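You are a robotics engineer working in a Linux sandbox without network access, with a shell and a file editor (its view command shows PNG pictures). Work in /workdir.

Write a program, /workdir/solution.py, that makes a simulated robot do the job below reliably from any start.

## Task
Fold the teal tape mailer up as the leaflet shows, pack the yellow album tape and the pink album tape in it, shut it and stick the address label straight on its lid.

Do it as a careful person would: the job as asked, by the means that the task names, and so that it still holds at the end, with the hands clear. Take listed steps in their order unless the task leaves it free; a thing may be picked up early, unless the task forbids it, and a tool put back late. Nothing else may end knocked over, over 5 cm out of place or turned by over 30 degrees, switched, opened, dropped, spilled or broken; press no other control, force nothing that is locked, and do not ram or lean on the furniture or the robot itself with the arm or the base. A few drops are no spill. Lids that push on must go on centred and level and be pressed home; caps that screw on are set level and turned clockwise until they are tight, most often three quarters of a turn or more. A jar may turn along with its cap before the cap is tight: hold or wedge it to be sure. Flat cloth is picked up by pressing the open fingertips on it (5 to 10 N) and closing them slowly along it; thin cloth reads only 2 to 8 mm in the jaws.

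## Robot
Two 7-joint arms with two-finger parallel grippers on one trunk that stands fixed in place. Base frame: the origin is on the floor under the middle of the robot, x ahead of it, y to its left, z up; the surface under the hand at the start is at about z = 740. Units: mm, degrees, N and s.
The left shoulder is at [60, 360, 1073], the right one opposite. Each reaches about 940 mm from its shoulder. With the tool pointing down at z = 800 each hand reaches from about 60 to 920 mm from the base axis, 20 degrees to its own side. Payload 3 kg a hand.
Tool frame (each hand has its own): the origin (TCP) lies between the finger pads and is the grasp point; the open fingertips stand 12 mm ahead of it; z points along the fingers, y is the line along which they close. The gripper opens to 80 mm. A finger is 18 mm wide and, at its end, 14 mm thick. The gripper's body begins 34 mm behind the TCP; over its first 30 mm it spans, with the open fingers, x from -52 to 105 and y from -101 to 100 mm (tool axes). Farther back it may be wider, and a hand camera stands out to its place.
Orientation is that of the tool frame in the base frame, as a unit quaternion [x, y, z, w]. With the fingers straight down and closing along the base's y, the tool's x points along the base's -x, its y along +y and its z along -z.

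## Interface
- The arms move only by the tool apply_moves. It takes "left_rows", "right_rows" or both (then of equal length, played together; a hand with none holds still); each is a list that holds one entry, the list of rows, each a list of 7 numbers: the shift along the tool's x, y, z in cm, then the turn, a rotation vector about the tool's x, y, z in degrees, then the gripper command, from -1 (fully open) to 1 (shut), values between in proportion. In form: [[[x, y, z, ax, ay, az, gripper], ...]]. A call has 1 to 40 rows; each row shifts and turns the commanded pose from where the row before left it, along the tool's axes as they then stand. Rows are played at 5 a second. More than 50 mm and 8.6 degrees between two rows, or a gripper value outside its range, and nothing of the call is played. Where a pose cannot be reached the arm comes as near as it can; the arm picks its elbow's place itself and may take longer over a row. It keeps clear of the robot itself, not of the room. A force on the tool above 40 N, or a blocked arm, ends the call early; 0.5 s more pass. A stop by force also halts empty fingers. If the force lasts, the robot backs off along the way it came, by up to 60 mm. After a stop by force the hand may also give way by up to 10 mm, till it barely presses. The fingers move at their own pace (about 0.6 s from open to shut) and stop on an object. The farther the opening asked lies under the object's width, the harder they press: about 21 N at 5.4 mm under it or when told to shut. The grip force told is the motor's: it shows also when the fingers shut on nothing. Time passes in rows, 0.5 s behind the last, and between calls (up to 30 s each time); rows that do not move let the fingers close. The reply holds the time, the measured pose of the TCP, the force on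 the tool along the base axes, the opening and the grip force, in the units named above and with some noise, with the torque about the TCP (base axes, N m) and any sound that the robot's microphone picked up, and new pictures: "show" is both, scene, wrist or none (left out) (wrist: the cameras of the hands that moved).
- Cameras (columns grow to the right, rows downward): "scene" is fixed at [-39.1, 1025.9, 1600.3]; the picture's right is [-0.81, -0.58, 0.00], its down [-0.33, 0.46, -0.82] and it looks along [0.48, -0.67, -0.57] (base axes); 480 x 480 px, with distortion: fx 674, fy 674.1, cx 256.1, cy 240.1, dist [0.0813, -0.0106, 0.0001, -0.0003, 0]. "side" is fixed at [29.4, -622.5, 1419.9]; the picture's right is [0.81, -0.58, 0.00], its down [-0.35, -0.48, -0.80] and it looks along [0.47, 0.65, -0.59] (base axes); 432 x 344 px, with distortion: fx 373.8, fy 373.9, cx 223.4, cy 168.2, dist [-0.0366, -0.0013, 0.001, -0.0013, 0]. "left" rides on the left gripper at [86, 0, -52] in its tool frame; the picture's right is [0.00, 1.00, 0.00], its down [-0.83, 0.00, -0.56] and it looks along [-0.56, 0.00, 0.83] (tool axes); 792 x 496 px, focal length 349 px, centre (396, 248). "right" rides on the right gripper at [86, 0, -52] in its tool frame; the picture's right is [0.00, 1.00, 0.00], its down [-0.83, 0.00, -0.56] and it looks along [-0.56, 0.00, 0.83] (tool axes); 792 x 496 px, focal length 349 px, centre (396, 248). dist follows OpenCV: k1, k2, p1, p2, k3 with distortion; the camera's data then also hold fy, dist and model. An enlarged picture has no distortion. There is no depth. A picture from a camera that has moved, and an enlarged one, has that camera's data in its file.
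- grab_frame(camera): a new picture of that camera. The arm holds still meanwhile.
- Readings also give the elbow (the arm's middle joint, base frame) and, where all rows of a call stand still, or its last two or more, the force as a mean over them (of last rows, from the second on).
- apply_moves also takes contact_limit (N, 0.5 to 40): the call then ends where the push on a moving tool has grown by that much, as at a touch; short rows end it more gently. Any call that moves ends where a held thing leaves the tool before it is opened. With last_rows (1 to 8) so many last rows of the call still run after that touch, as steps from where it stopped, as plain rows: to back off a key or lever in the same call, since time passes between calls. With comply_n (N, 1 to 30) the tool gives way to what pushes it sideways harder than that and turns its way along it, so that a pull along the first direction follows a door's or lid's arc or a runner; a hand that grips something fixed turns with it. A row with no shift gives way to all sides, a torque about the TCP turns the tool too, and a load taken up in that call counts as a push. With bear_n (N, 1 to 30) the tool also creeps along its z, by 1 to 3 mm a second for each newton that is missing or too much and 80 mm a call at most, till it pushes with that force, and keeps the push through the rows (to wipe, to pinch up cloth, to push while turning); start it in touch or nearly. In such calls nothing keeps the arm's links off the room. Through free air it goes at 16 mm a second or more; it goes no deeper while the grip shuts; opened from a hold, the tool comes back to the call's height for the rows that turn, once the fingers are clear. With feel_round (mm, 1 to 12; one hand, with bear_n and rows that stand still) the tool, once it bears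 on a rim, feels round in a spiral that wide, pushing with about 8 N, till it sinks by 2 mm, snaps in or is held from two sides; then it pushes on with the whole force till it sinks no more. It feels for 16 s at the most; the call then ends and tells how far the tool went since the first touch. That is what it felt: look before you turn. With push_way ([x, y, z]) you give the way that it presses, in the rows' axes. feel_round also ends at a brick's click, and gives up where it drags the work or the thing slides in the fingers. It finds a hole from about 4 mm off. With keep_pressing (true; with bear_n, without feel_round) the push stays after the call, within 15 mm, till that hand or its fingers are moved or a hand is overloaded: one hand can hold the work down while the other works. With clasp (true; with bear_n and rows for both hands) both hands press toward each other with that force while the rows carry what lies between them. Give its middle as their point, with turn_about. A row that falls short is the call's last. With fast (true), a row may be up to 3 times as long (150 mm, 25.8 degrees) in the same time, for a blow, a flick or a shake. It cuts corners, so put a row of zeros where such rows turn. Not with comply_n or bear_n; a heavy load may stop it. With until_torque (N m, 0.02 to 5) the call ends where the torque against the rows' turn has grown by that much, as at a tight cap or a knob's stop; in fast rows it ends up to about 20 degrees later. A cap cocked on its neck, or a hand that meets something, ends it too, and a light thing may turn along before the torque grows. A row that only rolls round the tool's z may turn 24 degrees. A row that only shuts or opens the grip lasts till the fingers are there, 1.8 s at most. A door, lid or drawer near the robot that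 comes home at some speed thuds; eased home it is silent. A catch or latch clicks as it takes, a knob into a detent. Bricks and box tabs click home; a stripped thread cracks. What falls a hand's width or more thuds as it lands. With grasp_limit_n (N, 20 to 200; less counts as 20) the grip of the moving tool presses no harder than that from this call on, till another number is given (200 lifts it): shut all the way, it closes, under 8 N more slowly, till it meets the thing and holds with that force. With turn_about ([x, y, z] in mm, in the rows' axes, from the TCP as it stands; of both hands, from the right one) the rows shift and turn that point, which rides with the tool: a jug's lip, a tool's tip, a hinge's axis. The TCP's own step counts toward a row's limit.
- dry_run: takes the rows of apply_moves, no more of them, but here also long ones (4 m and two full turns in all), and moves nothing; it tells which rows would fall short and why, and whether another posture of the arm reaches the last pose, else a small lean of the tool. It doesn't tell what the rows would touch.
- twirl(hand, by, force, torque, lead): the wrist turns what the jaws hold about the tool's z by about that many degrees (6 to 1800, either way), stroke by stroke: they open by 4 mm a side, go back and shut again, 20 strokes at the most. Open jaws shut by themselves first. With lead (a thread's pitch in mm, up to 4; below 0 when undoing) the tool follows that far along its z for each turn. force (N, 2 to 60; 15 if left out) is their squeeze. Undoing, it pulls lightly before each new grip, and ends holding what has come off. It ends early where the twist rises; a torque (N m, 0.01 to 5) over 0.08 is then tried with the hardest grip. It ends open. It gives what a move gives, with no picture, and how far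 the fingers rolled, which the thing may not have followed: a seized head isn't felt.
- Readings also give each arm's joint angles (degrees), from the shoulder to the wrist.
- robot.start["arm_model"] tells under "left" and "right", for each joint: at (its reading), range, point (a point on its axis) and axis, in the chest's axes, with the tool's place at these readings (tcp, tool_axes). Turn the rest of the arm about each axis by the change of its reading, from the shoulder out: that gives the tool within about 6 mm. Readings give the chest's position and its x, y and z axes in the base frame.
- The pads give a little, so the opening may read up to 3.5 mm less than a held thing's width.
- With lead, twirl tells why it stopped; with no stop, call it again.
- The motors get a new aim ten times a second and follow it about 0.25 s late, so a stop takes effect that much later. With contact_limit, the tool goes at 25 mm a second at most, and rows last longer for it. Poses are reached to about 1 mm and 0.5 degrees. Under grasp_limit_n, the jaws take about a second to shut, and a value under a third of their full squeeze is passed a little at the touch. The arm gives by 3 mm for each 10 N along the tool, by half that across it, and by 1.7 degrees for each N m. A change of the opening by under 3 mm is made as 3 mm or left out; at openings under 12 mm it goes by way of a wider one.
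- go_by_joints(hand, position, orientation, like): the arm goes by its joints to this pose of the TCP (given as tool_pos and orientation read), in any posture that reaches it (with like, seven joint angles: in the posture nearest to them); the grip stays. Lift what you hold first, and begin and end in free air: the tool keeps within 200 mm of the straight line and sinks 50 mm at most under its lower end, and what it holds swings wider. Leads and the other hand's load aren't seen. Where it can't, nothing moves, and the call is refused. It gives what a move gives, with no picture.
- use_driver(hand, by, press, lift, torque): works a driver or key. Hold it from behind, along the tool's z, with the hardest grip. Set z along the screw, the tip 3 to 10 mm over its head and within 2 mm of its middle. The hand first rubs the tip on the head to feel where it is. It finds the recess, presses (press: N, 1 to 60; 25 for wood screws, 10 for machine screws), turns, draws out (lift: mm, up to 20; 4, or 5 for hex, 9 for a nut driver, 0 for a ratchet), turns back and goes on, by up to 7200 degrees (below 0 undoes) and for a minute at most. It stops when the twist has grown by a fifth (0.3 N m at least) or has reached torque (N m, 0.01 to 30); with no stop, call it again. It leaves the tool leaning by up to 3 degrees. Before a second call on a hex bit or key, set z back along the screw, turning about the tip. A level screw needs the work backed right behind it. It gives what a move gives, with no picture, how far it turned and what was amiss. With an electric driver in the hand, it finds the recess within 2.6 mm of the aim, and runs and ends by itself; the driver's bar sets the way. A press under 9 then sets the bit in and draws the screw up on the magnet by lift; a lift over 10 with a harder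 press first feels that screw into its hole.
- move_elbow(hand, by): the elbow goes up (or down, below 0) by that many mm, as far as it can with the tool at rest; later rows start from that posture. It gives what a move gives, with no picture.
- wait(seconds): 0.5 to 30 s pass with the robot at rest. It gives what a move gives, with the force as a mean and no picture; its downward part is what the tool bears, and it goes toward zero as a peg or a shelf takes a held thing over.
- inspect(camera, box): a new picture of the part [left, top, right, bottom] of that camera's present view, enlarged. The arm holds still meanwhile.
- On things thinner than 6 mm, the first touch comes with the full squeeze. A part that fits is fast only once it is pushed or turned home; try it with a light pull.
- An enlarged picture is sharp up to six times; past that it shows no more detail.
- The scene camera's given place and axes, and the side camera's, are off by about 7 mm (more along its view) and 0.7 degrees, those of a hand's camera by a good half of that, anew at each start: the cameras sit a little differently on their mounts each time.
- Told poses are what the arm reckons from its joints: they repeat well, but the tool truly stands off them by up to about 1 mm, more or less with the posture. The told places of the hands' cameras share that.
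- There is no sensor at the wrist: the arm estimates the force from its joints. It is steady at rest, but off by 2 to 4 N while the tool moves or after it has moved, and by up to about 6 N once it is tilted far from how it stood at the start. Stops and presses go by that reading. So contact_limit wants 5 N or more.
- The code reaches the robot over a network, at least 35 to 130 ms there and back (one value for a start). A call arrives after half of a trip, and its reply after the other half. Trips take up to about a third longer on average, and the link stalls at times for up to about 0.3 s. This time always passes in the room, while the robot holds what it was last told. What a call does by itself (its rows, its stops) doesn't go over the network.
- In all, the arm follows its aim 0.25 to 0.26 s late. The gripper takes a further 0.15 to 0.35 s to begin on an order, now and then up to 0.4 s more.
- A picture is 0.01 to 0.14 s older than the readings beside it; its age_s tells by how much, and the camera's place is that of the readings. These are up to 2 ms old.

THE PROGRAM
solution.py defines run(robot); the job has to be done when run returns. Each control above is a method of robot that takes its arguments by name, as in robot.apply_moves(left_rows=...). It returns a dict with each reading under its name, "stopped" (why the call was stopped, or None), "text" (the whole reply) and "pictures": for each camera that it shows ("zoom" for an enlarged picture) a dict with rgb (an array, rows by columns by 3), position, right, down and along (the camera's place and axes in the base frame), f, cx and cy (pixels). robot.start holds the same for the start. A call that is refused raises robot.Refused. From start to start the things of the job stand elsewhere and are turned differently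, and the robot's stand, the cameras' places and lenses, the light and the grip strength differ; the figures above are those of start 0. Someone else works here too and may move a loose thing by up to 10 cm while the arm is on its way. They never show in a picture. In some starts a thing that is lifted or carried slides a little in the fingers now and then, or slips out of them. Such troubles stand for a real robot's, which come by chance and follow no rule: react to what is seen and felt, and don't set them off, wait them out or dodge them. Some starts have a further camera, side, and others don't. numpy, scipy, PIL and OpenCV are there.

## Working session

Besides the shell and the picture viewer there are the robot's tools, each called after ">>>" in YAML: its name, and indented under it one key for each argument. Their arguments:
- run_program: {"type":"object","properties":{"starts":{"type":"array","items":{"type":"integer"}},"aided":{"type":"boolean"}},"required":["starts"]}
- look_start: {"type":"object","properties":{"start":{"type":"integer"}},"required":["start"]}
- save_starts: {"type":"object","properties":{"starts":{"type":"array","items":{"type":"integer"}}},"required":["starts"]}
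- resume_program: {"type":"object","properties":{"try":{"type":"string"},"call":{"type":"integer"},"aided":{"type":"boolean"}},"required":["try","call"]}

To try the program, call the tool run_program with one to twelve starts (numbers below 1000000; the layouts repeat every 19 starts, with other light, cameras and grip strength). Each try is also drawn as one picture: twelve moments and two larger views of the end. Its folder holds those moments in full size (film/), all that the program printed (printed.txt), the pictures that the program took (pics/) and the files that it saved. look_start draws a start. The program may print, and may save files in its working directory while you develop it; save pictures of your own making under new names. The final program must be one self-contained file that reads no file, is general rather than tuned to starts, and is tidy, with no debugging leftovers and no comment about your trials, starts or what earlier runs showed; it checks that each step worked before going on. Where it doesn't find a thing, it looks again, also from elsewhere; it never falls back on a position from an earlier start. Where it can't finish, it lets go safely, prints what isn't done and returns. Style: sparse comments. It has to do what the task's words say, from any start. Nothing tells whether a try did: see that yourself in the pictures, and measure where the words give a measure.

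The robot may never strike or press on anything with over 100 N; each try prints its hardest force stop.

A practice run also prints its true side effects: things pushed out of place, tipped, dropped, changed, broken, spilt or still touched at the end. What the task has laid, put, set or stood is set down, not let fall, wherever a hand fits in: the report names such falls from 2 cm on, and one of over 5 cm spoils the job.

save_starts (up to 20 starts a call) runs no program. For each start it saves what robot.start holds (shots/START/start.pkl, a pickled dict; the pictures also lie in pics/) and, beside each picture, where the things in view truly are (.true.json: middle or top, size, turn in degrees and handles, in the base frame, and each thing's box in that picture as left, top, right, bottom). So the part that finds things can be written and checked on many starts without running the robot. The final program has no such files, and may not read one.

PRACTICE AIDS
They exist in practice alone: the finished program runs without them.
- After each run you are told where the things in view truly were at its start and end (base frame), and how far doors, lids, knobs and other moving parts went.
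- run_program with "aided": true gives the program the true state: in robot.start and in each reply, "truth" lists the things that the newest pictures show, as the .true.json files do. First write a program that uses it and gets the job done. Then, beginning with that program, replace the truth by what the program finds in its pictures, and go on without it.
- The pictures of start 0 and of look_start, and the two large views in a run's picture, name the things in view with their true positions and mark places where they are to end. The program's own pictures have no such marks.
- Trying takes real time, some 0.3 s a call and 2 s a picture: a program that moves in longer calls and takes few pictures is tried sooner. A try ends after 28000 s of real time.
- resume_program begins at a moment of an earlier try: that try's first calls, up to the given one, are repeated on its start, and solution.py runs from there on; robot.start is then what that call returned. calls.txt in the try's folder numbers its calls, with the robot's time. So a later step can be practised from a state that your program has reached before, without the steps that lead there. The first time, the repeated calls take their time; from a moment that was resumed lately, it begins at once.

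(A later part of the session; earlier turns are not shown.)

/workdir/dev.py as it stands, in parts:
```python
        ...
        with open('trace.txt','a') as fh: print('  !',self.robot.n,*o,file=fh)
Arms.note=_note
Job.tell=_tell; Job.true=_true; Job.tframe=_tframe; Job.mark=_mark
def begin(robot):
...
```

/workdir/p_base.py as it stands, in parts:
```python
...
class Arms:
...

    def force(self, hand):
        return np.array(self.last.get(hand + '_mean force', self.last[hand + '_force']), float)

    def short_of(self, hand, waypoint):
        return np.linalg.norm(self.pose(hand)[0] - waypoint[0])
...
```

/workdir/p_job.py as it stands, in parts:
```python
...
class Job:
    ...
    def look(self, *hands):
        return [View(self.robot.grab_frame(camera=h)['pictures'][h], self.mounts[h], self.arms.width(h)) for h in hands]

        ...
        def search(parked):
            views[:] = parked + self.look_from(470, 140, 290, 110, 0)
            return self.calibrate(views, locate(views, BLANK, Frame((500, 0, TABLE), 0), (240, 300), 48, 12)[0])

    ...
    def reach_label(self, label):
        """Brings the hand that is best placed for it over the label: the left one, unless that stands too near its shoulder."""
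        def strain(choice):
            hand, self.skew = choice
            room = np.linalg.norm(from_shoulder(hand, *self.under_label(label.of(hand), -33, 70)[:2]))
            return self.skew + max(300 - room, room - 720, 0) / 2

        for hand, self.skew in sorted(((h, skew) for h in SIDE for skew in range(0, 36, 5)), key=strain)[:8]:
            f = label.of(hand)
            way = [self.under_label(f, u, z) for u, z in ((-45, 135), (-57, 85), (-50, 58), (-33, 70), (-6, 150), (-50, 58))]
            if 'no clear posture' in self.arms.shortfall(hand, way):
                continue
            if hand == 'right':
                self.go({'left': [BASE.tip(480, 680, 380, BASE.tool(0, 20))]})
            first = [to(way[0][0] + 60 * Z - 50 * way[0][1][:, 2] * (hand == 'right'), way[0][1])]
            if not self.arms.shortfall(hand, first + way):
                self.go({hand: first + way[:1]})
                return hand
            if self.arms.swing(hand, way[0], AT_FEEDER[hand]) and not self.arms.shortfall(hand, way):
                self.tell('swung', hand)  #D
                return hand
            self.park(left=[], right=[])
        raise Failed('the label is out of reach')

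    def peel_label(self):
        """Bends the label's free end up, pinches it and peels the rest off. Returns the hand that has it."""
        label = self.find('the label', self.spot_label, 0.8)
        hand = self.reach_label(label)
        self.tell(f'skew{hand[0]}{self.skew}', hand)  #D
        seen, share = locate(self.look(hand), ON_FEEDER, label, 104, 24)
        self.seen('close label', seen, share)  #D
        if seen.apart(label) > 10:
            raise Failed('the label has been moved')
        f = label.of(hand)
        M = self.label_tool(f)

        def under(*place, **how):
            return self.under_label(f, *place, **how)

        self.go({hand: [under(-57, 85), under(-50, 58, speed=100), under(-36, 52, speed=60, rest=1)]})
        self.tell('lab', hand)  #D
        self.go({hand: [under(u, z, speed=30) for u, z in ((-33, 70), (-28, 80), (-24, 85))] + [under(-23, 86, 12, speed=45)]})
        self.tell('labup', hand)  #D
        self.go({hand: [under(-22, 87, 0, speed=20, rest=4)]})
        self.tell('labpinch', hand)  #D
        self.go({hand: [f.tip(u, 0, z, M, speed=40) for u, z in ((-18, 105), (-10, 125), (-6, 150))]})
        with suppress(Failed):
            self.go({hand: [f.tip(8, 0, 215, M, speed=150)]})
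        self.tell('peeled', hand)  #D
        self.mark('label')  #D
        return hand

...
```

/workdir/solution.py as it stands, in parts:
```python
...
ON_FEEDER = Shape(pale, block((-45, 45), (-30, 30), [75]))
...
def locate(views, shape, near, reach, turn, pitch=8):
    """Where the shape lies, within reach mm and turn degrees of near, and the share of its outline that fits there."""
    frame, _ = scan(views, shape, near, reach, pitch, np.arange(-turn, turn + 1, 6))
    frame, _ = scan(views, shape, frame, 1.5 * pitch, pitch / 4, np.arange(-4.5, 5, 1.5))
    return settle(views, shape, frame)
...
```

```bash
cd /workdir; cat keep.sh sum.sh tr.sh; ./tr.sh 101 150 | grep -E '>|!|again' | cut -c1-140 | head -70; df -h . | tail -1
```

```text
#!/bin/bash
for d in runs/$1_*; do n=$(basename $d); mkdir -p data/$n; cp -r $d/pics/* data/$n/ 2>/dev/null; cp $d/known.pkl $d/snaps.pkl data/$n/ 2>/dev/null; done
#!/bin/bash
for d in runs/$1_*; do echo "== ${d#runs/} L$(( ${d##*start} % 19 )) $(grep -c '^press' $d/trace.txt)pr $(grep -c '^sq0' $d/trace.txt)sq $(grep '^c68' $d/trace.txt | cut -d' ' -f2 | tr '\n' ' ')"; grep -E '^  !|^again|^fail|moved|> change' $d/trace.txt | grep -v 'changed by as much' | sed 's/stopped in //; s/ #[0-9]* t[0-9]*//' | cut -c1-${2:-130}; done
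#!/bin/bash
sed 's/ #[0-9]* t[0-9]*//; s/heard: //' runs/$1_*$2/trace.txt | cut -c1-${3:-170}
  > the mat 0.65 (310,668,0)
  > the flat mailer 0.99 (496,36,8) err(-0.4,0.1,-0.3)
  > the mat again 0.64 (310,668,0)
  > the label 0.98 (427,401,-5) err(-0.9,0.5,0.6)
  > close flat mailer 0.88 (495,35,8) err(-0.6,-0.5,-0.1)
  > final flat mailer 0.99 (495,36,8) err(-0.6,-0.2,-0.4)
  > back wall 65 0.95
  > the mailer 0.62 (440,91,0) err(0.1,-0.4,0.4)
  > the holder with the tapes 1.00 (467,-289,27) err(0.8,-0.0,0.3)
  > close tapes 0.91 0.99 (467,-290,27) err(1.3,0.0,0.3)
  > follow mailer 0.50 (440,90,0) err(0.0,-1.0,0.2)
  > tape in -0.10
  > the mailer 0.62 (440,91,0) err(0.0,-0.3,0.4)
  > the holder with the tapes 1.00 (467,-289,27)
  > close tapes 0.97 1.00 (467,-290,27)
  > follow mailer 0.47 (440,90,0) err(0.3,-1.0,0.3)
  > tape in -0.10
  > the mailer 0.62 (440,91,0) err(0.1,-0.1,0.4)
  > the mailer 0.87 (438,21,0) err(-2.1,-0.6,0.1)
  > ajar -0.06
  > the label 0.98 (428,400,-6) err(-0.4,0.3,0.5)
  > close label 1.00 (428,400,-5) err(-0.1,-0.3,0.6)
  > follow mailer 0.60 (439,21,0) err(-1.5,-1.2,0.0)
  > hanging [-1.5  0.6  1.1 -1.   1.4 -0.8] 1.00
  > the mailer 0.88 (437,21,0) err(-1.5,-0.0,0.1)
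  > the label on the lid 0.98 (436,3,0) err(-1.2,0.1,0.2)
/dev/vda        252G  6.4G   75G   8% /
```

```bash
cd /workdir; cat > fin.py <<'E'
import re,ast
src=''
for f in ('p_base.py','p_eyes.py','p_job.py'):
    t=''.join(l for l in open(f) if not l.rstrip().endswith('#D'))
    src=(src.rstrip('\n')+'\n\n\n' if src else '')+t.strip('\n')+'\n'
assert not re.search(r'MOCK|\.tell\(|\.seen\(|\.mark\(|\.note\(|#D|truth|open\(',src)
compile(src,'s','exec'); open('solution.py','w').write(src); open('final_latest.py','w').write(src)
tree=ast.parse(src)
names=[n.id for n in ast.walk(tree) if isinstance(n,ast.Name) and isinstance(n.ctx,ast.Load)]+[n.attr for n in ast.walk(tree) if isinstance(n,ast.Attribute) and isinstance(n.ctx,ast.Load)]
for n in ast.walk(tree):
    if isinstance(n,(ast.FunctionDef,ast.ClassDef)):
        if n.name not in names and n.name not in('run','__init__'): print('unused def',n.name)
    if isinstance(n,ast.FunctionDef):
        loads={m.id for m in ast.walk(n) if isinstance(m,ast.Name) and isinstance(m.ctx,ast.Load)}
        stores={m.id for m in ast.walk(n) if isinstance(m,ast.Name) and isinstance(m.ctx,ast.Store)}|{a.arg for a in n.args.args}
        u=stores-loads-{'_','self'}
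        if u: print('unused in',n.name,u)
for n in tree.body:
    if isinstance(n,ast.Assign):
        for m in ast.walk(n.targets[0]):
            if isinstance(m,ast.Name) and m.id not in names: print('unused global',m.id)
print(len(src.split('\n')),'lines; longest',max(map(len,src.split('\n'))))
E
python3 fin.py; python3 -m pyflakes solution.py 2>&1 | head; grep -n "^# ----\|^class\|^def" solution.py | head -60; cat runs/101_*start150/calls.txt | awk '{print $2}' | sort | uniq -c; head -5 runs/101_*start150/calls.txt | cut -c1-200
```

```text
unused in teal {'b'}
unused in wood {'b'}
unused def force
unused in peel_label {'share'}
1160 lines; longest 145
python3.13: No module named pyflakes
20:def vec(*v):
24:def rot(axis, deg):
28:def sin(deg):
32:def cos(deg):
36:class Failed(Exception):
40:def to(p=None, M=None, w=None, speed=220, rest=0):
45:def tip(p, M, w=None, speed=220, rest=0):
50:def jaws(w, rest=0):
54:def across(M, way):
59:def poke(p, push, M, **how):
64:class Frame:
103:def line(start, way):
116:def from_shoulder(hand, p, M):
121:def rows(start, path):
126:def padded(paths):
131:class Arms:
223:# ---- seeing
225:def teal(r, g, b):
229:def wood(r, g, b):
233:def not_wood(r, g, b):
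237:def rosy(r, g, b):
241:def pale(r, g, b):
245:def colour(r, g, b):
249:def block(us, vs, zs):
253:class Shape:
290:class View:
345:def scan(views, shape, near, reach, pitch, turns):
361:def fit(views, shape, origin, axes, reaches, give=(30, 30, 0.2, 0.03, 0.03, 10), slack=()):
382:def settle(views, shape, frame, reaches=(5, 3), **how):
387:def locate(views, shape, near, reach, turn, pitch=8):
394:class Pinch:
407:class Job:
1147:def run(robot):
      1 1.8
      2 10.3
      1 10.4
      1 100.2
      1 104.2
      1 107.5
      1 109.8
      1 11.4
      1 114.1
      1 117.7
      1 119.2
      1 12.1
      1 12.9
      1 122.8
      1 126.3
      1 127.5
      1 129.6
      2 13.0
      1 134.0
      1 136.5
      1 138.5
      1 140.8
      1 145.6
      1 148.6
      1 151.1
      1 154.7
      1 16.5
      2 16.6
      1 160.2
      1 163.4
      1 164.8
      1 166.3
      1 169.9
      1 172.2
      1 173.8
      1 176.7
      1 179.8
      1 181.2
      1 182.8
      1 185.5
      1 187.9
      1 189.4
      1 191.0
      1 193.5
      1 198.7
      1 20.1
      1 202.9
      1 206.4
      1 21.1
      1 21.8
      1 210.0
      1 211.5
      1 213.5
      1 217.7
      1 220.2
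      1 222.0
      1 224.2
      1 224.9
      1 228.5
      1 23.7
      1 23.8
      1 234.0
      1 237.2
      1 238.6
      1 240.1
      1 243.9
      1 246.3
      1 248.6
      1 249.8
      1 251.3
      1 252.4
      1 253.9
      1 257.5
      1 259.1
      2 260.2
      1 260.3
      1 260.4
      2 260.7
      1 265.7
      1 265.8
      2 27.1
      1 27.2
      1 270.0
      1 271.6
      1 275.1
      2 275.2
      1 277.1
      1 278.6
      1 282.2
      1 285.2
      1 286.0
      2 286.1
      1 286.2
      1 286.3
      1 286.4
      2 286.7
      1 291.7
      1 291.8
      1 295.8
      1 297.4
      1 30.1
      1 301.7
      2 301.8
      1 303.6
      1 305.2
      1 309.0
      1 311.9
      2 312.8
      2 312.9
      1 313.0
      1 315.4
      1 319.4
      1 325.3
      1 33.2
      1 330.1
      1 335.0
      1 337.3
      1 340.6
      1 344.1
      1 347.4
      1 349.4
      1 352.8
      1 354.7
      1 355.5
      1 359.8
      1 36.4
      1 364.6
      1 369.4
      1 371.8
      1 374.5
      1 378.0
      1 381.4
      1 382.1
      1 386.5
      1 39.0
      1 393.0
      1 396.5
      1 399.1
      1 400.6
      1 401.4
      1 406.3
      1 409.0
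      1 41.3
      1 411.6
      1 416.1
      1 418.7
      1 421.0
      1 422.7
      2 424.2
      1 424.3
      1 424.5
      1 424.6
      2 424.7
      1 424.9
      1 425.0
      1 425.8
      1 426.5
      2 427.3
      1 427.4
      1 428.2
      1 428.9
      2 429.7
      1 429.8
      1 430.6
      1 431.4
      2 432.1
      1 432.2
      1 433.0
      1 433.8
      1 434.5
      2 434.6
      1 435.4
      1 436.2
      1 436.9
      2 437.0
      1 437.8
      1 438.6
      2 439.4
      1 44.8
      2 442.1
      2 446.7
      1 449.5
      1 452.4
      1 454.2
      1 456.8
      1 457.9
      1 461.2
      1 463.8
      1 464.5
      1 466.1
      1 47.3
      2 471.1
      1 475.7
      1 478.7
      1 482.0
      1 486.1
      1 489.4
      1 49.1
      1 491.1
      1 499.7
      1 5.9
      1 503.0
      1 504.2
      1 505.9
      1 51.6
      1 510.2
      2 510.3
      1 510.6
      1 510.7
      1 53.6
      1 55.5
      1 58.9
      1 62.7
      1 66.5
      1 69.0
      1 74.5
      1 78.9
      1 79.0
      1 80.3
      1 83.3
      1 85.6
      1 90.0
      1 93.5
      1 94.9
1 1.8 s apply_moves
2 5.9 s go_by_joints
3 10.3 s go_by_joints
4 10.3 s grab_frame
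5 10.4 s grab_frame
```

```bash
cd /workdir; awk '$2>422 && $2<447' runs/101_*start150/calls.txt | awk '{printf "%s ", substr($4,1,6)}'; echo; grep -h -E '^skew|^swung' runs/101_*/trace.txt runs/091_*/trace.txt runs/088_*/trace.txt | cut -c1-14 | tr '\n' ' '; echo; for d in runs/101_* runs/091_* runs/088_*; do echo -n "L$(( ${d##*start} % 19 )):$(grep -c dry_run $d/calls.txt):$(grep -h '^skew' $d/trace.txt | cut -d' ' -f1| tr '\n' ' ') "; done
```

```text
go_by_ go_by_ grab_f grab_f grab_f grab_f grab_f grab_f dry_ru dry_ru apply_ go_by_ go_by_ dry_ru dry_ru apply_ go_by_ go_by_ dry_ru dry_ru apply_ go_by_ go_by_ dry_ru dry_ru apply_ go_by_ go_by_ dry_ru dry_ru apply_ go_by_ go_by_ dry_ru dry_ru apply_ go_by_ go_by_ dry_ru apply_ dry_ru apply_ grab_f 
skewl0 #190 t4 skewl0 #190 t4 skewl0 #181 t4 skewl0 #181 t4 skewl0 #192 t4 skewl0 #183 t4 skewl0 #180 t4 skewr0 #184 t4 skewr0 #184 t4 swung #193 t45 skewr30 #193 t skewr25 #221 t swung #183 t41 skewl0 #183 t4 skewl0 #189 t4 skewr5 #183 t4 skewl0 #185 t4 skewr0 #183 t4 skewl0 #187 t4 swung #203 t45 skewl15 #203 t skewr0 #181 t4 swung #185 t43 skewr30 #185 t swung #180 t41 skewl0 #180 t4 skewr5 #177 t4 skewl0 #175 t4 skewr20 #176 t skewl0 #180 t4 skewl0 #176 t4 skewr0 #183 t4 swung #186 t44 skewr30 #186 t skewr25 #207 t skewl0 #175 t4 swung #175 t40 skewl15 #175 t 
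L0:2:skewl0  L1:2:skewl0  L2:2:skewl0  L7:2:skewl0  L10:2:skewl0  L11:2:skewl0  L12:2:skewl0  L14:2:skewr0  L15:2:skewr0  L16:6:skewr30  L17:14:skewr25  L18:3:skewl0  L0:0: L2:2:skewl0  L4:0: L5:3:skewr5  L7:2:skewl0  L9:2:skewr0  L12:2:skewl0  L13:9:skewl15  L14:2:skewr0  L15:0: L16:7:skewr30  L18:3:skewl0  L5:3:skewr5  L6:2:skewl0  L8:2:skewr20  L10:2:skewl0  L11:2:skewl0  L12:0: L14:2:skewr0  L15:0: L16:6:skewr30  L17:14:skewr25  L1:2:skewl0  L3:3:skewl15  
```

```bash
cd /workdir; cp p_job.py old/p_job_101.py; cp p_base.py old/p_base_101.py; python3 - <<'E'
s=open('p_base.py').read()
a="""    def force(self, hand):
        return np.array(self.last.get(hand + '_mean force', self.last[hand + '_force']), float)

"""
assert a in s; open('p_base.py','w').write(s.replace(a,''))
s=open('dev.py').read()
s=s.replace("Arms.note=_note","Arms.note=_note\nArms.force=lambda self,hand: np.array(self.last.get(hand + '_mean force', self.last[hand + '_force']), float)")
open('dev.py','w').write(s)
s=open('p_job.py').read()
s=s.replace("key=strain)[:8]:","key=strain):")
s=s.replace("""        seen, share = locate(self.look(hand), ON_FEEDER, label, 104, 24)
        self.seen('close label', seen, share)  #D""","""        seen, _ = locate(self.look(hand), ON_FEEDER, label, 104, 24)
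        self.seen('close label', seen, _)  #D""")
open('p_job.py','w').write(s)
E
python3 fin.py; sed -n 385,440p solution.py
```

```text
unused in teal {'b'}
unused in wood {'b'}
1157 lines; longest 145
    """Where the shape lies, within reach mm and turn degrees of near, and the share of its outline that fits there."""
    frame, _ = scan(views, shape, near, reach, pitch, np.arange(-turn, turn + 1, 6))
    frame, _ = scan(views, shape, frame, 1.5 * pitch, pitch / 4, np.arange(-4.5, 5, 1.5))
    return settle(views, shape, frame)


class Pinch:
    """A grip on the front wall, up mm above its crease and v mm from its middle."""

    def __init__(self, frame, up, v, out=0):
        self.frame, self.up, self.v, self.out, self.lean = frame, up, v, out, 0

    def at(self, tilt=0, lean=0, dz=0, inward=0, **how):
        """The floor is tipped up about its back crease by tilt; the wall leans from the vertical by lean."""
        f, r = self.frame, 113 - inward
        crease = f.at(56.5 - r * cos(tilt), self.v, 1.4 + r * sin(tilt))
        return tip(crease + (self.up + dz) * f.dir(sin(lean), 0, cos(lean)), f.tool(90, lean, self.out), **how)


class Job:
    def __init__(self, robot):
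        self.robot, self.arms = robot, Arms(robot)
        self.go, self.wait = self.arms.go, self.arms.wait
        self.mounts = {h: np.zeros(6) for h in SIDE}
        self.box = self.pinch = self.rack = self.feeder = None
        self.edge = self.lane = self.skew = 0
        self.slots, self.carrying = [-35, 35], None

    def park(self, **ways):
        """Takes these hands, each by its own first waypoints, up to where they overlook the table."""
        home = {h: tip(vec(395, self.lane + 235 * SIDE[h], TABLE + 325), BASE.tool(0, 20), 80) for h in ways}
        if any(ways.values()):
            self.go({h: way or [to()] for h, way in ways.items()})
        try:
            self.go({h: self.arms.travel(h, home[h]) for h in ways})
        except Failed:
            if any(self.arms.fingertips(h)[2] < TABLE + 140 for h in ways):
                raise
        for h in ways:
            self.arms.swing(h, home[h], ELBOW_OUT)

    def let_go(self):
        """Sets down what is carried, opens the jaws and takes both hands clear."""
        arms, ways = self.arms, {}
        arms.goal = dict(arms.aim)
        if self.carrying and arms.width(self.carrying) > 10:
            self.go({self.carrying: [to(arms.goal[self.carrying][0] * [1, 1, 0] + (TABLE + 12) * Z)]}, contact_limit=8)
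        self.carrying = None
        for h, (p, M, gap) in arms.goal.items():
            back = p - 50 * M[:, 2]
            ways[h] = [jaws(max(gap, min(arms.width(h) + 16, 80)), rest=2), to(back, speed=60),
                       to(back + Z * max(0, TABLE + 200 - back[2]), speed=120)] if p[2] < TABLE + 280 else []
        self.park(**ways)

    def attempt(self, step):
        """Runs a step that begins with both hands parked; where it fails, they let go and it begins anew."""
```

>>> run_program:
  starts: [152,153,154,155,156,157,158,159,160,161,162,163]

```text
start 152: the program ran to its end; ended at 487 s after 210 calls; force stops 1, the hardest at 45 N; side effects: none; picture: runs/102_start152/film.png
truly, at the start (base frame, mm): teal tape mailer middle [568.0, 45.0, 741.0], turned -91.0 degrees; yellow album tape middle [468.0, -349.0, 783.0], turned -136.0 degrees; teal tape mailer inside top [572.0, 45.0, 743.0], turned -91.0 degrees; pink album tape middle [516.0, -400.0, 783.0], turned -136.0 degrees; address label middle [470.0, 382.0, 815.0], turned -85.0 degrees; teal tape mailer left wall top middle [572.0, 198.0, 741.0], turned to 0.0 degrees (shut 90.0, open 0.0); teal tape mailer left outer wall middle [571.0, 164.0, 741.0], turned to -0.0 degrees (shut 90.0, open 0.0); teal tape mailer left inner wall middle [573.0, 231.0, 741.0], turned to 0.0 degrees (shut 90.0, open 0.0); teal tape mailer left back ear middle [657.0, 153.0, 741.0], turned to 0.0 degrees (shut 90.0, open 0.0); teal tape mailer left front ear middle [485.0, 156.0, 741.0], turned to -0.0 degrees (shut 90.0, open 0.0); teal tape mailer back wall middle [656.0, 43.0, 741.0], turned to -0.0 degrees (shut 90.0, open 0.0); teal tape mailer front wall middle [482.0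, 47.0, 741.0], turned to 0.0 degrees (shut 90.0, open 0.0); label feeder middle [508.0, 385.0, 777.0], turned -85.0 degrees; teal tape mailer left lid wing middle [744.0, 140.0, 741.0], turned to 0.0 degrees (shut 90.0, open 0.0); tape holder middle [492.0, -375.0, 751.0], turned -136.0 degrees; mailer leaflet middle [766.0, 390.0, 873.0], turned -88.0 degrees
truly, at the end (base frame, mm): teal tape mailer middle [440.0, 5.0, 741.0], turned -90.0 degrees; teal tape mailer inside top [444.0, 5.0, 743.0], turned -90.0 degrees; address label middle [438.0, -16.0, 802.0], turned -91.0 degrees; teal tape mailer left wall top middle [440.0, 90.0, 803.0], turned to 89.5 degrees (shut 90.0, open 0.0); teal tape mailer right wall top middle [439.0, -80.0, 803.0], turned to 81.2 degrees (shut 90.0, open 0.0); teal tape mailer left outer wall middle [440.0, 93.0, 772.0], turned to 89.5 degrees (shut 90.0, open 0.0); teal tape mailer left front ear middle [408.0, 90.0, 771.0], turned to 89.5 degrees (shut 90.0, open 0.0); teal tape mailer left lid wing middle [441.0, 78.0, 778.0], turned to 100.1 degrees (shut 90.0, open 0.0); teal tape mailer left inner wall middle [440.0, 86.0, 773.0], turned to 89.8 degrees (shut 90.0, open 0.0); teal tape mailer right outer wall middle [439.0, -84.0, 772.0], turned to 89.6 degrees (shut 90.0, open 0.0); teal tape mailer right front ear middle [407.0, -80.0, 771.0], turned to 89.5 degrees (shut 90.0, open 0.0); teal tape mailer right lid wing middle [440.0, -69.0, 778.0], turned to 97.8 degrees (shut 90.0, open 0.0); teal tape mailer right inner wall middle [439.0, -77.0, 774.0], turned to 98.0 degrees (shut 90.0, open 0.0); teal tape mailer left back ear middle [471.0, 90.0, 770.0], turned to 89.5 degrees (shut 90.0, open 0.0); teal tape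 mailer right back ear middle [470.0, -81.0, 770.0], turned to 89.5 degrees (shut 90.0, open 0.0); label feeder middle [508.0, 385.0, 777.0], turned -85.0 degrees
truly, parts that move: teal tape mailer left wall top turns from 90 (shut) to 0 (open) degrees: 0 at the start, 0 to 99.1 on the way, 89.5 at the end; teal tape mailer left outer wall turns from 90 (shut) to 0 (open) degrees: -0 at the start, -0 to 90.5 on the way, 89.5 at the end; teal tape mailer left inner wall turns from 90 (shut) to 0 (open) degrees: 0 at the start, 0 to 116.1 on the way, 89.8 at the end; teal tape mailer left back ear turns from 90 (shut) to 0 (open) degrees: 0 at the start, 0 to 133.8 on the way, 89.5 at the end; teal tape mailer left front ear turns from 90 (shut) to 0 (open) degrees: -0 at the start, -0.1 to 153.8 on the way, 89.5 at the end; teal tape mailer back wall turns from 90 (shut) to 0 (open) degrees: -0 at the start, -0 to 136.4 on the way, 90.9 at the end; teal tape mailer front wall turns from 90 (shut) to 0 (open) degrees: 0 at the start, -31.8 to 92.4 on the way, 89.3 at the end; teal tape mailer left lid wing turns from 90 (shut) to 0 (open) degrees: 0 at the start, -6.8 to 172 on the way, 100.1 at the end
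The mailer is folded, packed, shut and labelled.

start 153: the program ran to its end; ended at 477 s after 209 calls; force stops 0; side effects: none; picture: runs/102_start153/film.png
truly, at the start (base frame, mm): teal tape mailer middle [542.0, 109.0, 741.0], turned -102.0 degrees; yellow album tape middle [508.0, -342.0, 783.0], turned -42.0 degrees; teal tape mailer inside top [546.0, 108.0, 743.0], turned -102.0 degrees; pink album tape middle [555.0, -289.0, 783.0], turned -42.0 degrees; address label middle [562.0, 399.0, 815.0], turned -76.0 degrees; pickup leaflet middle [776.0, -320.0, 873.0], turned 90.0 degrees; teal tape mailer left outer wall middle [566.0, 226.0, 741.0], turned to -0.0 degrees (shut 90.0, open 0.0); teal tape mailer left wall top middle [573.0, 259.0, 741.0], turned to 0.0 degrees (shut 90.0, open 0.0); teal tape mailer left inner wall middle [579.0, 291.0, 741.0], turned to 0.0 degrees (shut 90.0, open 0.0); teal tape mailer left front ear middle [480.0, 234.0, 741.0], turned to -0.0 degrees (shut 90.0, open 0.0); tape holder middle [531.0, -316.0, 751.0], turned -42.0 degrees; teal tape mailer left back ear middle [648.0, 199.0, 741.0], turned to 0.0 degrees (shut 90.0, open 0.0); label feeder middle [599.0, 407.0, 777.0], turned -76.0 degrees; teal tape mailer right lid wing middle [691.0, -23.0, 741.0], turned to 0.0 degrees (shut 90.0, open 0.0); teal tape mailer right back ear middle [604.0, -16.0, 741.0], turned to 0.0 degrees (shut 90.0, open 0.0); teal tape mailer right inner wall middle [504.0, -73.0, 741.0], turned to 0.0 degrees (shut 90.0, open 0.0)
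truly, at the end (base frame, mm): teal tape mailer middle [438.0, 24.0, 741.0], turned -90.0 degrees; yellow album tape middle [445.0, 24.0, 751.0], turned -89.0 degrees; teal tape mailer inside top [442.0, 24.0, 743.0], turned -90.0 degrees; pink album tape middle [456.0, 23.0, 768.0], turned -88.0 degrees; address label middle [439.0, 3.0, 802.0], turned -90.0 degrees; teal tape mailer right wall top middle [438.0, -61.0, 803.0], turned to 81.8 degrees (shut 90.0, open 0.0); teal tape mailer left wall top middle [438.0, 109.0, 803.0], turned to 83.8 degrees (shut 90.0, open 0.0); teal tape mailer right outer wall middle [438.0, -64.0, 772.0], turned to 89.6 degrees (shut 90.0, open 0.0); teal tape mailer right lid wing middle [439.0, -51.0, 778.0], turned to 95.3 degrees (shut 90.0, open 0.0); teal tape mailer right front ear middle [406.0, -61.0, 771.0], turned to 89.5 degrees (shut 90.0, open 0.0); teal tape mailer right inner wall middle [438.0, -57.0, 773.0], turned to 97.5 degrees (shut 90.0, open 0.0); teal tape mailer right back ear middle [469.0, -61.0, 770.0], turned to 89.5 degrees (shut 90.0, open 0.0); teal tape mailer lid middle [439.0, 24.0, 800.0], turned to 91.5 degrees (shut 90.0, open 0.0); teal tape mailer left outer wall middle [438.0, 113.0, 772.0], turned to 89.6 degrees (shut 90.0, open 0.0); teal tape mailer left front ear middle [407.0, 109.0, 771.0], turned to 89.5 degrees (shut 90.0, open 0.0); teal tape mailer left inner wall middle [438.0, 106.0, 773.0], turned to 95.5 degrees (shut 90.0, open 0.0)
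truly, parts that move: teal tape mailer left outer wall turns from 90 (shut) to 0 (open) degrees: -0 at the start, -0 to 90.5 on the way, 89.6 at the end; teal tape mailer left wall top turns from 90 (shut) to 0 (open) degrees: 0 at the start, 0 to 99.2 on the way, 83.8 at the end; teal tape mailer left inner wall turns from 90 (shut) to 0 (open) degrees: 0 at the start, 0 to 119.3 on the way, 95.5 at the end; teal tape mailer left front ear turns from 90 (shut) to 0 (open) degrees: -0 at the start, -0 to 155.8 on the way, 89.5 at the end; teal tape mailer left back ear turns from 90 (shut) to 0 (open) degrees: 0 at the start, 0 to 132 on the way, 89.5 at the end; teal tape mailer right lid wing turns from 90 (shut) to 0 (open) degrees: 0 at the start, -0.2 to 166.4 on the way, 95.3 at the end; teal tape mailer right back ear turns from 90 (shut) to 0 (open) degrees: 0 at the start, -0.1 to 130.2 on the way, 89.5 at the end; teal tape mailer right inner wall turns from 90 (shut) to 0 (open) degrees: 0 at the start, 0 to 120.5 on the way, 97.5 at the end
The mailer is folded, packed, shut and labelled.

start 154: the program ran to its end; ended at 490 s after 217 calls; force stops 0; side effects: none; picture: runs/102_start154/film.png
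truly, at the start (base frame, mm): teal tape mailer middle [467.0, -25.0, 741.0], turned -100.0 degrees; yellow album tape middle [525.0, -407.0, 783.0], turned 100.0 degrees; teal tape mailer inside top [471.0, -25.0, 743.0], turned -100.0 degrees; pink album tape middle [456.0, -419.0, 783.0], turned 100.0 degrees; address label middle [462.0, 330.0, 815.0], turned -60.0 degrees; mailer leaflet middle [711.0, 331.0, 873.0], turned -90.0 degrees; tape holder middle [490.0, -413.0, 751.0], turned 100.0 degrees; teal tape mailer right inner wall middle [435.0, -208.0, 741.0], turned to 0.0 degrees (shut 90.0, open 0.0); teal tape mailer left inner wall middle [498.0, 159.0, 741.0], turned to 0.0 degrees (shut 90.0, open 0.0); teal tape mailer left back ear middle [570.0, 69.0, 741.0], turned to 0.0 degrees (shut 90.0, open 0.0); teal tape mailer left wall top middle [493.0, 126.0, 741.0], turned to 0.0 degrees (shut 90.0, open 0.0); teal tape mailer right wall top middle [441.0, -175.0, 741.0], turned to 0.0 degrees (shut 90.0, open 0.0); teal tape mailer left outer wall middle [487.0, 93.0, 741.0], turned to -0.0 degrees (shut 90.0, open 0.0); teal tape mailer left lid wing middle [654.0, 44.0, 741.0], turned to 0.0 degrees (shut 90.0, open 0.0); label feeder middle [495.0, 349.0, 777.0], turned -60.0 degrees; preamp tube middle [470.0, -557.0, 780.0], turned -90.0 degrees
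truly, at the end (base frame, mm): teal tape mailer middle [439.0, -43.0, 741.0], turned -90.0 degrees; yellow album tape middle [438.0, -43.0, 751.0], turned 90.0 degrees; teal tape mailer inside top [443.0, -43.0, 743.0], turned -90.0 degrees; pink album tape middle [458.0, -43.0, 768.0], turned 90.0 degrees; address label middle [439.0, -64.0, 802.0], turned -90.0 degrees; teal tape mailer left wall top middle [439.0, 42.0, 803.0], turned to 83.7 degrees (shut 90.0, open 0.0); teal tape mailer right wall top middle [439.0, -128.0, 803.0], turned to 81.2 degrees (shut 90.0, open 0.0); teal tape mailer left outer wall middle [439.0, 45.0, 772.0], turned to 89.6 degrees (shut 90.0, open 0.0); teal tape mailer left front ear middle [407.0, 42.0, 771.0], turned to 89.5 degrees (shut 90.0, open 0.0); teal tape mailer left lid wing middle [440.0, 31.0, 778.0], turned to 96.2 degrees (shut 90.0, open 0.0); teal tape mailer left inner wall middle [439.0, 38.0, 773.0], turned to 95.5 degrees (shut 90.0, open 0.0); teal tape mailer right outer wall middle [439.0, -132.0, 772.0], turned to 89.6 degrees (shut 90.0, open 0.0); teal tape mailer right front ear middle [407.0, -128.0, 771.0], turned to 89.5 degrees (shut 90.0, open 0.0); teal tape mailer right lid wing middle [440.0, -118.0, 778.0], turned to 96.5 degrees (shut 90.0, open 0.0); teal tape mailer right inner wall middle [439.0, -125.0, 774.0], turned to 98.1 degrees (shut 90.0, open 0.0); teal tape mailer left back ear middle [470.0, 42.0, 770.0], turned to 89.5 degrees (shut 90.0, open 0.0)
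truly, parts that move: teal tape mailer right inner wall turns from 90 (shut) to 0 (open) degrees: 0 at the start, 0 to 119.3 on the way, 98.1 at the end; teal tape mailer left inner wall turns from 90 (shut) to 0 (open) degrees: 0 at the start, 0 to 110.6 on the way, 95.5 at the end; teal tape mailer left back ear turns from 90 (shut) to 0 (open) degrees: 0 at the start, 0 to 129.8 on the way, 89.5 at the end; teal tape mailer left wall top turns from 90 (shut) to 0 (open) degrees: 0 at the start, 0 to 99.1 on the way, 83.7 at the end; teal tape mailer right wall top turns from 90 (shut) to 0 (open) degrees: 0 at the start, 0 to 81.3 on the way, 81.2 at the end; teal tape mailer left outer wall turns from 90 (shut) to 0 (open) degrees: -0 at the start, -0 to 90.4 on the way, 89.6 at the end; teal tape mailer left lid wing turns from 90 (shut) to 0 (open) degrees: 0 at the start, -6.7 to 166.9 on the way, 96.2 at the end; teal tape mailer right outer wall turns from 90 (shut) to 0 (open) degrees: -0 at the start, -0.9 to 100.2 on the way, 89.6 at the end
The mailer is folded, packed, shut and labelled.

start 155: the program ran to its end; ended at 21 s after 20 calls; force stops 0; side effects: none; picture: runs/102_start155/film.png
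truly, at the start (base frame, mm): teal tape mailer middle [420.0, -22.0, 741.0], turned -91.0 degrees; yellow album tape middle [397.0, -316.0, 783.0], turned -99.0 degrees; teal tape mailer inside top [424.0, -22.0, 743.0], turned -91.0 degrees; pink album tape middle [466.0, -327.0, 783.0], turned -99.0 degrees; address label middle [374.0, 387.0, 815.0], turned -125.0 degrees; pickup leaflet middle [676.0, -370.0, 873.0], turned 90.0 degrees; tape holder middle [431.0, -321.0, 751.0], turned -99.0 degrees; teal tape mailer right inner wall middle [417.0, -209.0, 741.0], turned to 0.0 degrees (shut 90.0, open 0.0); teal tape mailer right back ear middle [504.0, -134.0, 741.0], turned to 0.0 degrees (shut 90.0, open 0.0); power tube middle [485.0, -507.0, 794.0], turned -90.0 degrees; teal tape mailer right lid wing middle [592.0, -125.0, 741.0], turned to 0.0 degrees (shut 90.0, open 0.0); teal tape mailer right wall top middle [418.0, -175.0, 741.0], turned to 0.0 degrees (shut 90.0, open 0.0); teal tape mailer right outer wall middle [419.0, -141.0, 741.0], turned to -0.0 degrees (shut 90.0, open 0.0); preamp tube middle [420.0, -507.0, 780.0], turned -90.0 degrees; teal tape mailer left lid wing middle [595.0, 74.0, 741.0], turned to 0.0 degrees (shut 90.0, open 0.0); rectifier tube middle [485.0, -565.0, 788.0], turned -90.0 degrees
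truly, at the end (base frame, mm): teal tape mailer middle [420.0, -22.0, 741.0], turned -91.0 degrees; yellow album tape middle [397.0, -316.0, 783.0], turned -99.0 degrees; teal tape mailer inside top [424.0, -22.0, 743.0], turned -91.0 degrees; pink album tape middle [466.0, -327.0, 783.0], turned -99.0 degrees; address label middle [374.0, 387.0, 815.0], turned -125.0 degrees; label feeder middle [405.0, 366.0, 777.0], turned -125.0 degrees; teal tape mailer right inner wall middle [417.0, -209.0, 741.0], turned to 0.0 degrees (shut 90.0, open 0.0); teal tape mailer right wall top middle [418.0, -175.0, 741.0], turned to 0.0 degrees (shut 90.0, open 0.0); tape holder middle [431.0, -321.0, 751.0], turned -99.0 degrees; teal tape mailer left inner wall middle [423.0, 164.0, 741.0], turned to 0.0 degrees (shut 90.0, open 0.0); teal tape mailer right outer wall middle [419.0, -141.0, 741.0], turned to -0.0 degrees (shut 90.0, open 0.0); teal tape mailer left wall top middle [423.0, 130.0, 741.0], turned to 0.0 degrees (shut 90.0, open 0.0); teal tape mailer right front ear middle [333.0, -131.0, 741.0], turned to -0.0 degrees (shut 90.0, open 0.0); teal tape mailer left outer wall middle [422.0, 97.0, 741.0], turned to -0.0 degrees (shut 90.0, open 0.0); teal tape mailer right back ear middle [504.0, -134.0, 741.0], turned to 0.0 degrees (shut 90.0, open 0.0); teal tape mailer left front ear middle [337.0, 89.0, 741.0], turned to -0.0 degrees (shut 90.0, open 0.0)
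truly, parts that move: teal tape mailer right inner wall turns from 90 (shut) to 0 (open) degrees: 0 at the start, 0 to 0 on the way, 0 at the end; teal tape mailer right back ear turns from 90 (shut) to 0 (open) degrees: 0 at the start, 0 to 0 on the way, 0 at the end; teal tape mailer right lid wing turns from 90 (shut) to 0 (open) degrees: 0 at the start, 0 to 0 on the way, 0 at the end; teal tape mailer right wall top turns from 90 (shut) to 0 (open) degrees: 0 at the start, 0 to 0 on the way, 0 at the end; teal tape mailer right outer wall turns from 90 (shut) to 0 (open) degrees: -0 at the start, -0 to -0 on the way, -0 at the end; teal tape mailer left lid wing turns from 90 (shut) to 0 (open) degrees: 0 at the start, 0 to 0 on the way, 0 at the end; teal tape mailer left inner wall turns from 90 (shut) to 0 (open) degrees: 0 at the start, 0 to 0 on the way, 0 at the end; teal tape mailer left wall top turns from 90 (shut) to 0 (open) degrees: 0 at the start, 0 to 0 on the way, 0 at the end
Stopped: the mat is not to be seen. Not done: folding the mailer, packing the tapes, shutting the mailer, sticking the label on.

start 156: the program ran to its end; ended at 483 s after 209 calls; force stops 0; side effects: none; picture: runs/102_start156/film.png
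truly, at the start (base frame, mm): teal tape mailer middle [496.0, -76.0, 741.0], turned -85.0 degrees; yellow album tape middle [464.0, -345.0, 783.0], turned 172.0 degrees; teal tape mailer inside top [500.0, -75.0, 743.0], turned -85.0 degrees; pink album tape middle [454.0, -415.0, 783.0], turned 172.0 degrees; address label middle [415.0, 279.0, 815.0], turned -87.0 degrees; power tube middle [535.0, -557.0, 794.0], turned -90.0 degrees; preamp tube middle [470.0, -557.0, 780.0], turned -90.0 degrees; tape holder middle [459.0, -380.0, 751.0], turned 172.0 degrees; teal tape mailer left outer wall middle [486.0, 43.0, 741.0], turned to -0.0 degrees (shut 90.0, open 0.0); rectifier tube middle [535.0, -615.0, 788.0], turned -90.0 degrees; teal tape mailer left wall top middle [483.0, 77.0, 741.0], turned to 0.0 degrees (shut 90.0, open 0.0); pickup leaflet middle [726.0, -420.0, 873.0], turned 90.0 degrees; preamp tube middle [470.0, -615.0, 780.0], turned -90.0 degrees; teal tape mailer left inner wall middle [480.0, 110.0, 741.0], turned to 0.0 degrees (shut 90.0, open 0.0); teal tape mailer left front ear middle [401.0, 27.0, 741.0], turned to -0.0 degrees (shut 90.0, open 0.0); teal tape mailer left back ear middle [572.0, 41.0, 741.0], turned to 0.0 degrees (shut 90.0, open 0.0)
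truly, at the end (base frame, mm): teal tape mailer middle [437.0, -43.0, 741.0], turned -90.0 degrees; teal tape mailer inside top [441.0, -43.0, 743.0], turned -90.0 degrees; address label middle [438.0, -61.0, 802.0], turned -89.0 degrees; teal tape mailer left wall top middle [436.0, 42.0, 803.0], turned to 83.7 degrees (shut 90.0, open 0.0); teal tape mailer right wall top middle [438.0, -128.0, 803.0], turned to 80.5 degrees (shut 90.0, open 0.0); label feeder middle [453.0, 281.0, 777.0], turned -87.0 degrees; teal tape mailer left outer wall middle [436.0, 45.0, 772.0], turned to 89.6 degrees (shut 90.0, open 0.0); teal tape mailer left front ear middle [404.0, 42.0, 771.0], turned to 89.5 degrees (shut 90.0, open 0.0); teal tape mailer left lid wing middle [437.0, 31.0, 778.0], turned to 96.3 degrees (shut 90.0, open 0.0); teal tape mailer left inner wall middle [436.0, 38.0, 773.0], turned to 95.6 degrees (shut 90.0, open 0.0); teal tape mailer right outer wall middle [438.0, -132.0, 772.0], turned to 89.6 degrees (shut 90.0, open 0.0); teal tape mailer right front ear middle [406.0, -129.0, 771.0], turned to 89.5 degrees (shut 90.0, open 0.0); teal tape mailer right lid wing middle [438.0, -117.0, 778.0], turned to 97.7 degrees (shut 90.0, open 0.0); teal tape mailer left back ear middle [467.0, 42.0, 770.0], turned to 89.5 degrees (shut 90.0, open 0.0); teal tape mailer right inner wall middle [438.0, -125.0, 774.0], turned to 98.7 degrees (shut 90.0, open 0.0); tape holder middle [459.0, -380.0, 751.0], turned 172.0 degrees
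truly, parts that move: teal tape mailer left outer wall turns from 90 (shut) to 0 (open) degrees: -0 at the start, -0 to 90.4 on the way, 89.6 at the end; teal tape mailer left wall top turns from 90 (shut) to 0 (open) degrees: 0 at the start, 0 to 99 on the way, 83.7 at the end; teal tape mailer left inner wall turns from 90 (shut) to 0 (open) degrees: 0 at the start, 0 to 111.2 on the way, 95.6 at the end; teal tape mailer left front ear turns from 90 (shut) to 0 (open) degrees: -0 at the start, -0 to 151.8 on the way, 89.5 at the end; teal tape mailer left back ear turns from 90 (shut) to 0 (open) degrees: 0 at the start, 0 to 131.2 on the way, 89.5 at the end; teal tape mailer right front ear turns from 90 (shut) to 0 (open) degrees: -0 at the start, -0 to 142.5 on the way, 89.5 at the end; teal tape mailer right wall top turns from 90 (shut) to 0 (open) degrees: 0 at the start, 0 to 80.7 on the way, 80.5 at the end; teal tape mailer right outer wall turns from 90 (shut) to 0 (open) degrees: -0 at the start, -0.8 to 100 on the way, 89.6 at the end
The mailer is folded, packed, shut and labelled.

start 157: the program ran to its end; ended at 510 s after 221 calls; force stops 0; side effects: none; picture: runs/102_start157/film.png
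truly, at the start (base frame, mm): teal tape mailer middle [368.0, 63.0, 741.0], turned -91.0 degrees; yellow album tape middle [434.0, -268.0, 783.0], turned 147.0 degrees; teal tape mailer inside top [372.0, 63.0, 743.0], turned -91.0 degrees; pink album tape middle [395.0, -326.0, 783.0], turned 147.0 degrees; address label middle [355.0, 348.0, 815.0], turned -74.0 degrees; tape holder middle [415.0, -297.0, 751.0], turned 147.0 degrees; pickup leaflet middle [676.0, -320.0, 873.0], turned 90.0 degrees; power tube middle [485.0, -457.0, 794.0], turned -90.0 degrees; mailer leaflet middle [633.0, 435.0, 873.0], turned -90.0 degrees; teal tape mailer left lid wing middle [544.0, 158.0, 741.0], turned to 0.0 degrees (shut 90.0, open 0.0); preamp tube middle [420.0, -457.0, 780.0], turned -90.0 degrees; teal tape mailer right inner wall middle [364.0, -123.0, 741.0], turned to 0.0 degrees (shut 90.0, open 0.0); teal tape mailer right wall top middle [365.0, -90.0, 741.0], turned to 0.0 degrees (shut 90.0, open 0.0); teal tape mailer right back ear middle [451.0, -49.0, 741.0], turned to 0.0 degrees (shut 90.0, open 0.0); teal tape mailer tuck flap middle [622.0, 57.0, 741.0], turned to -0.0 degrees (shut 90.0, open 0.0); blue pole magnet middle [815.0, 205.0, 759.0], turned 90.0 degrees
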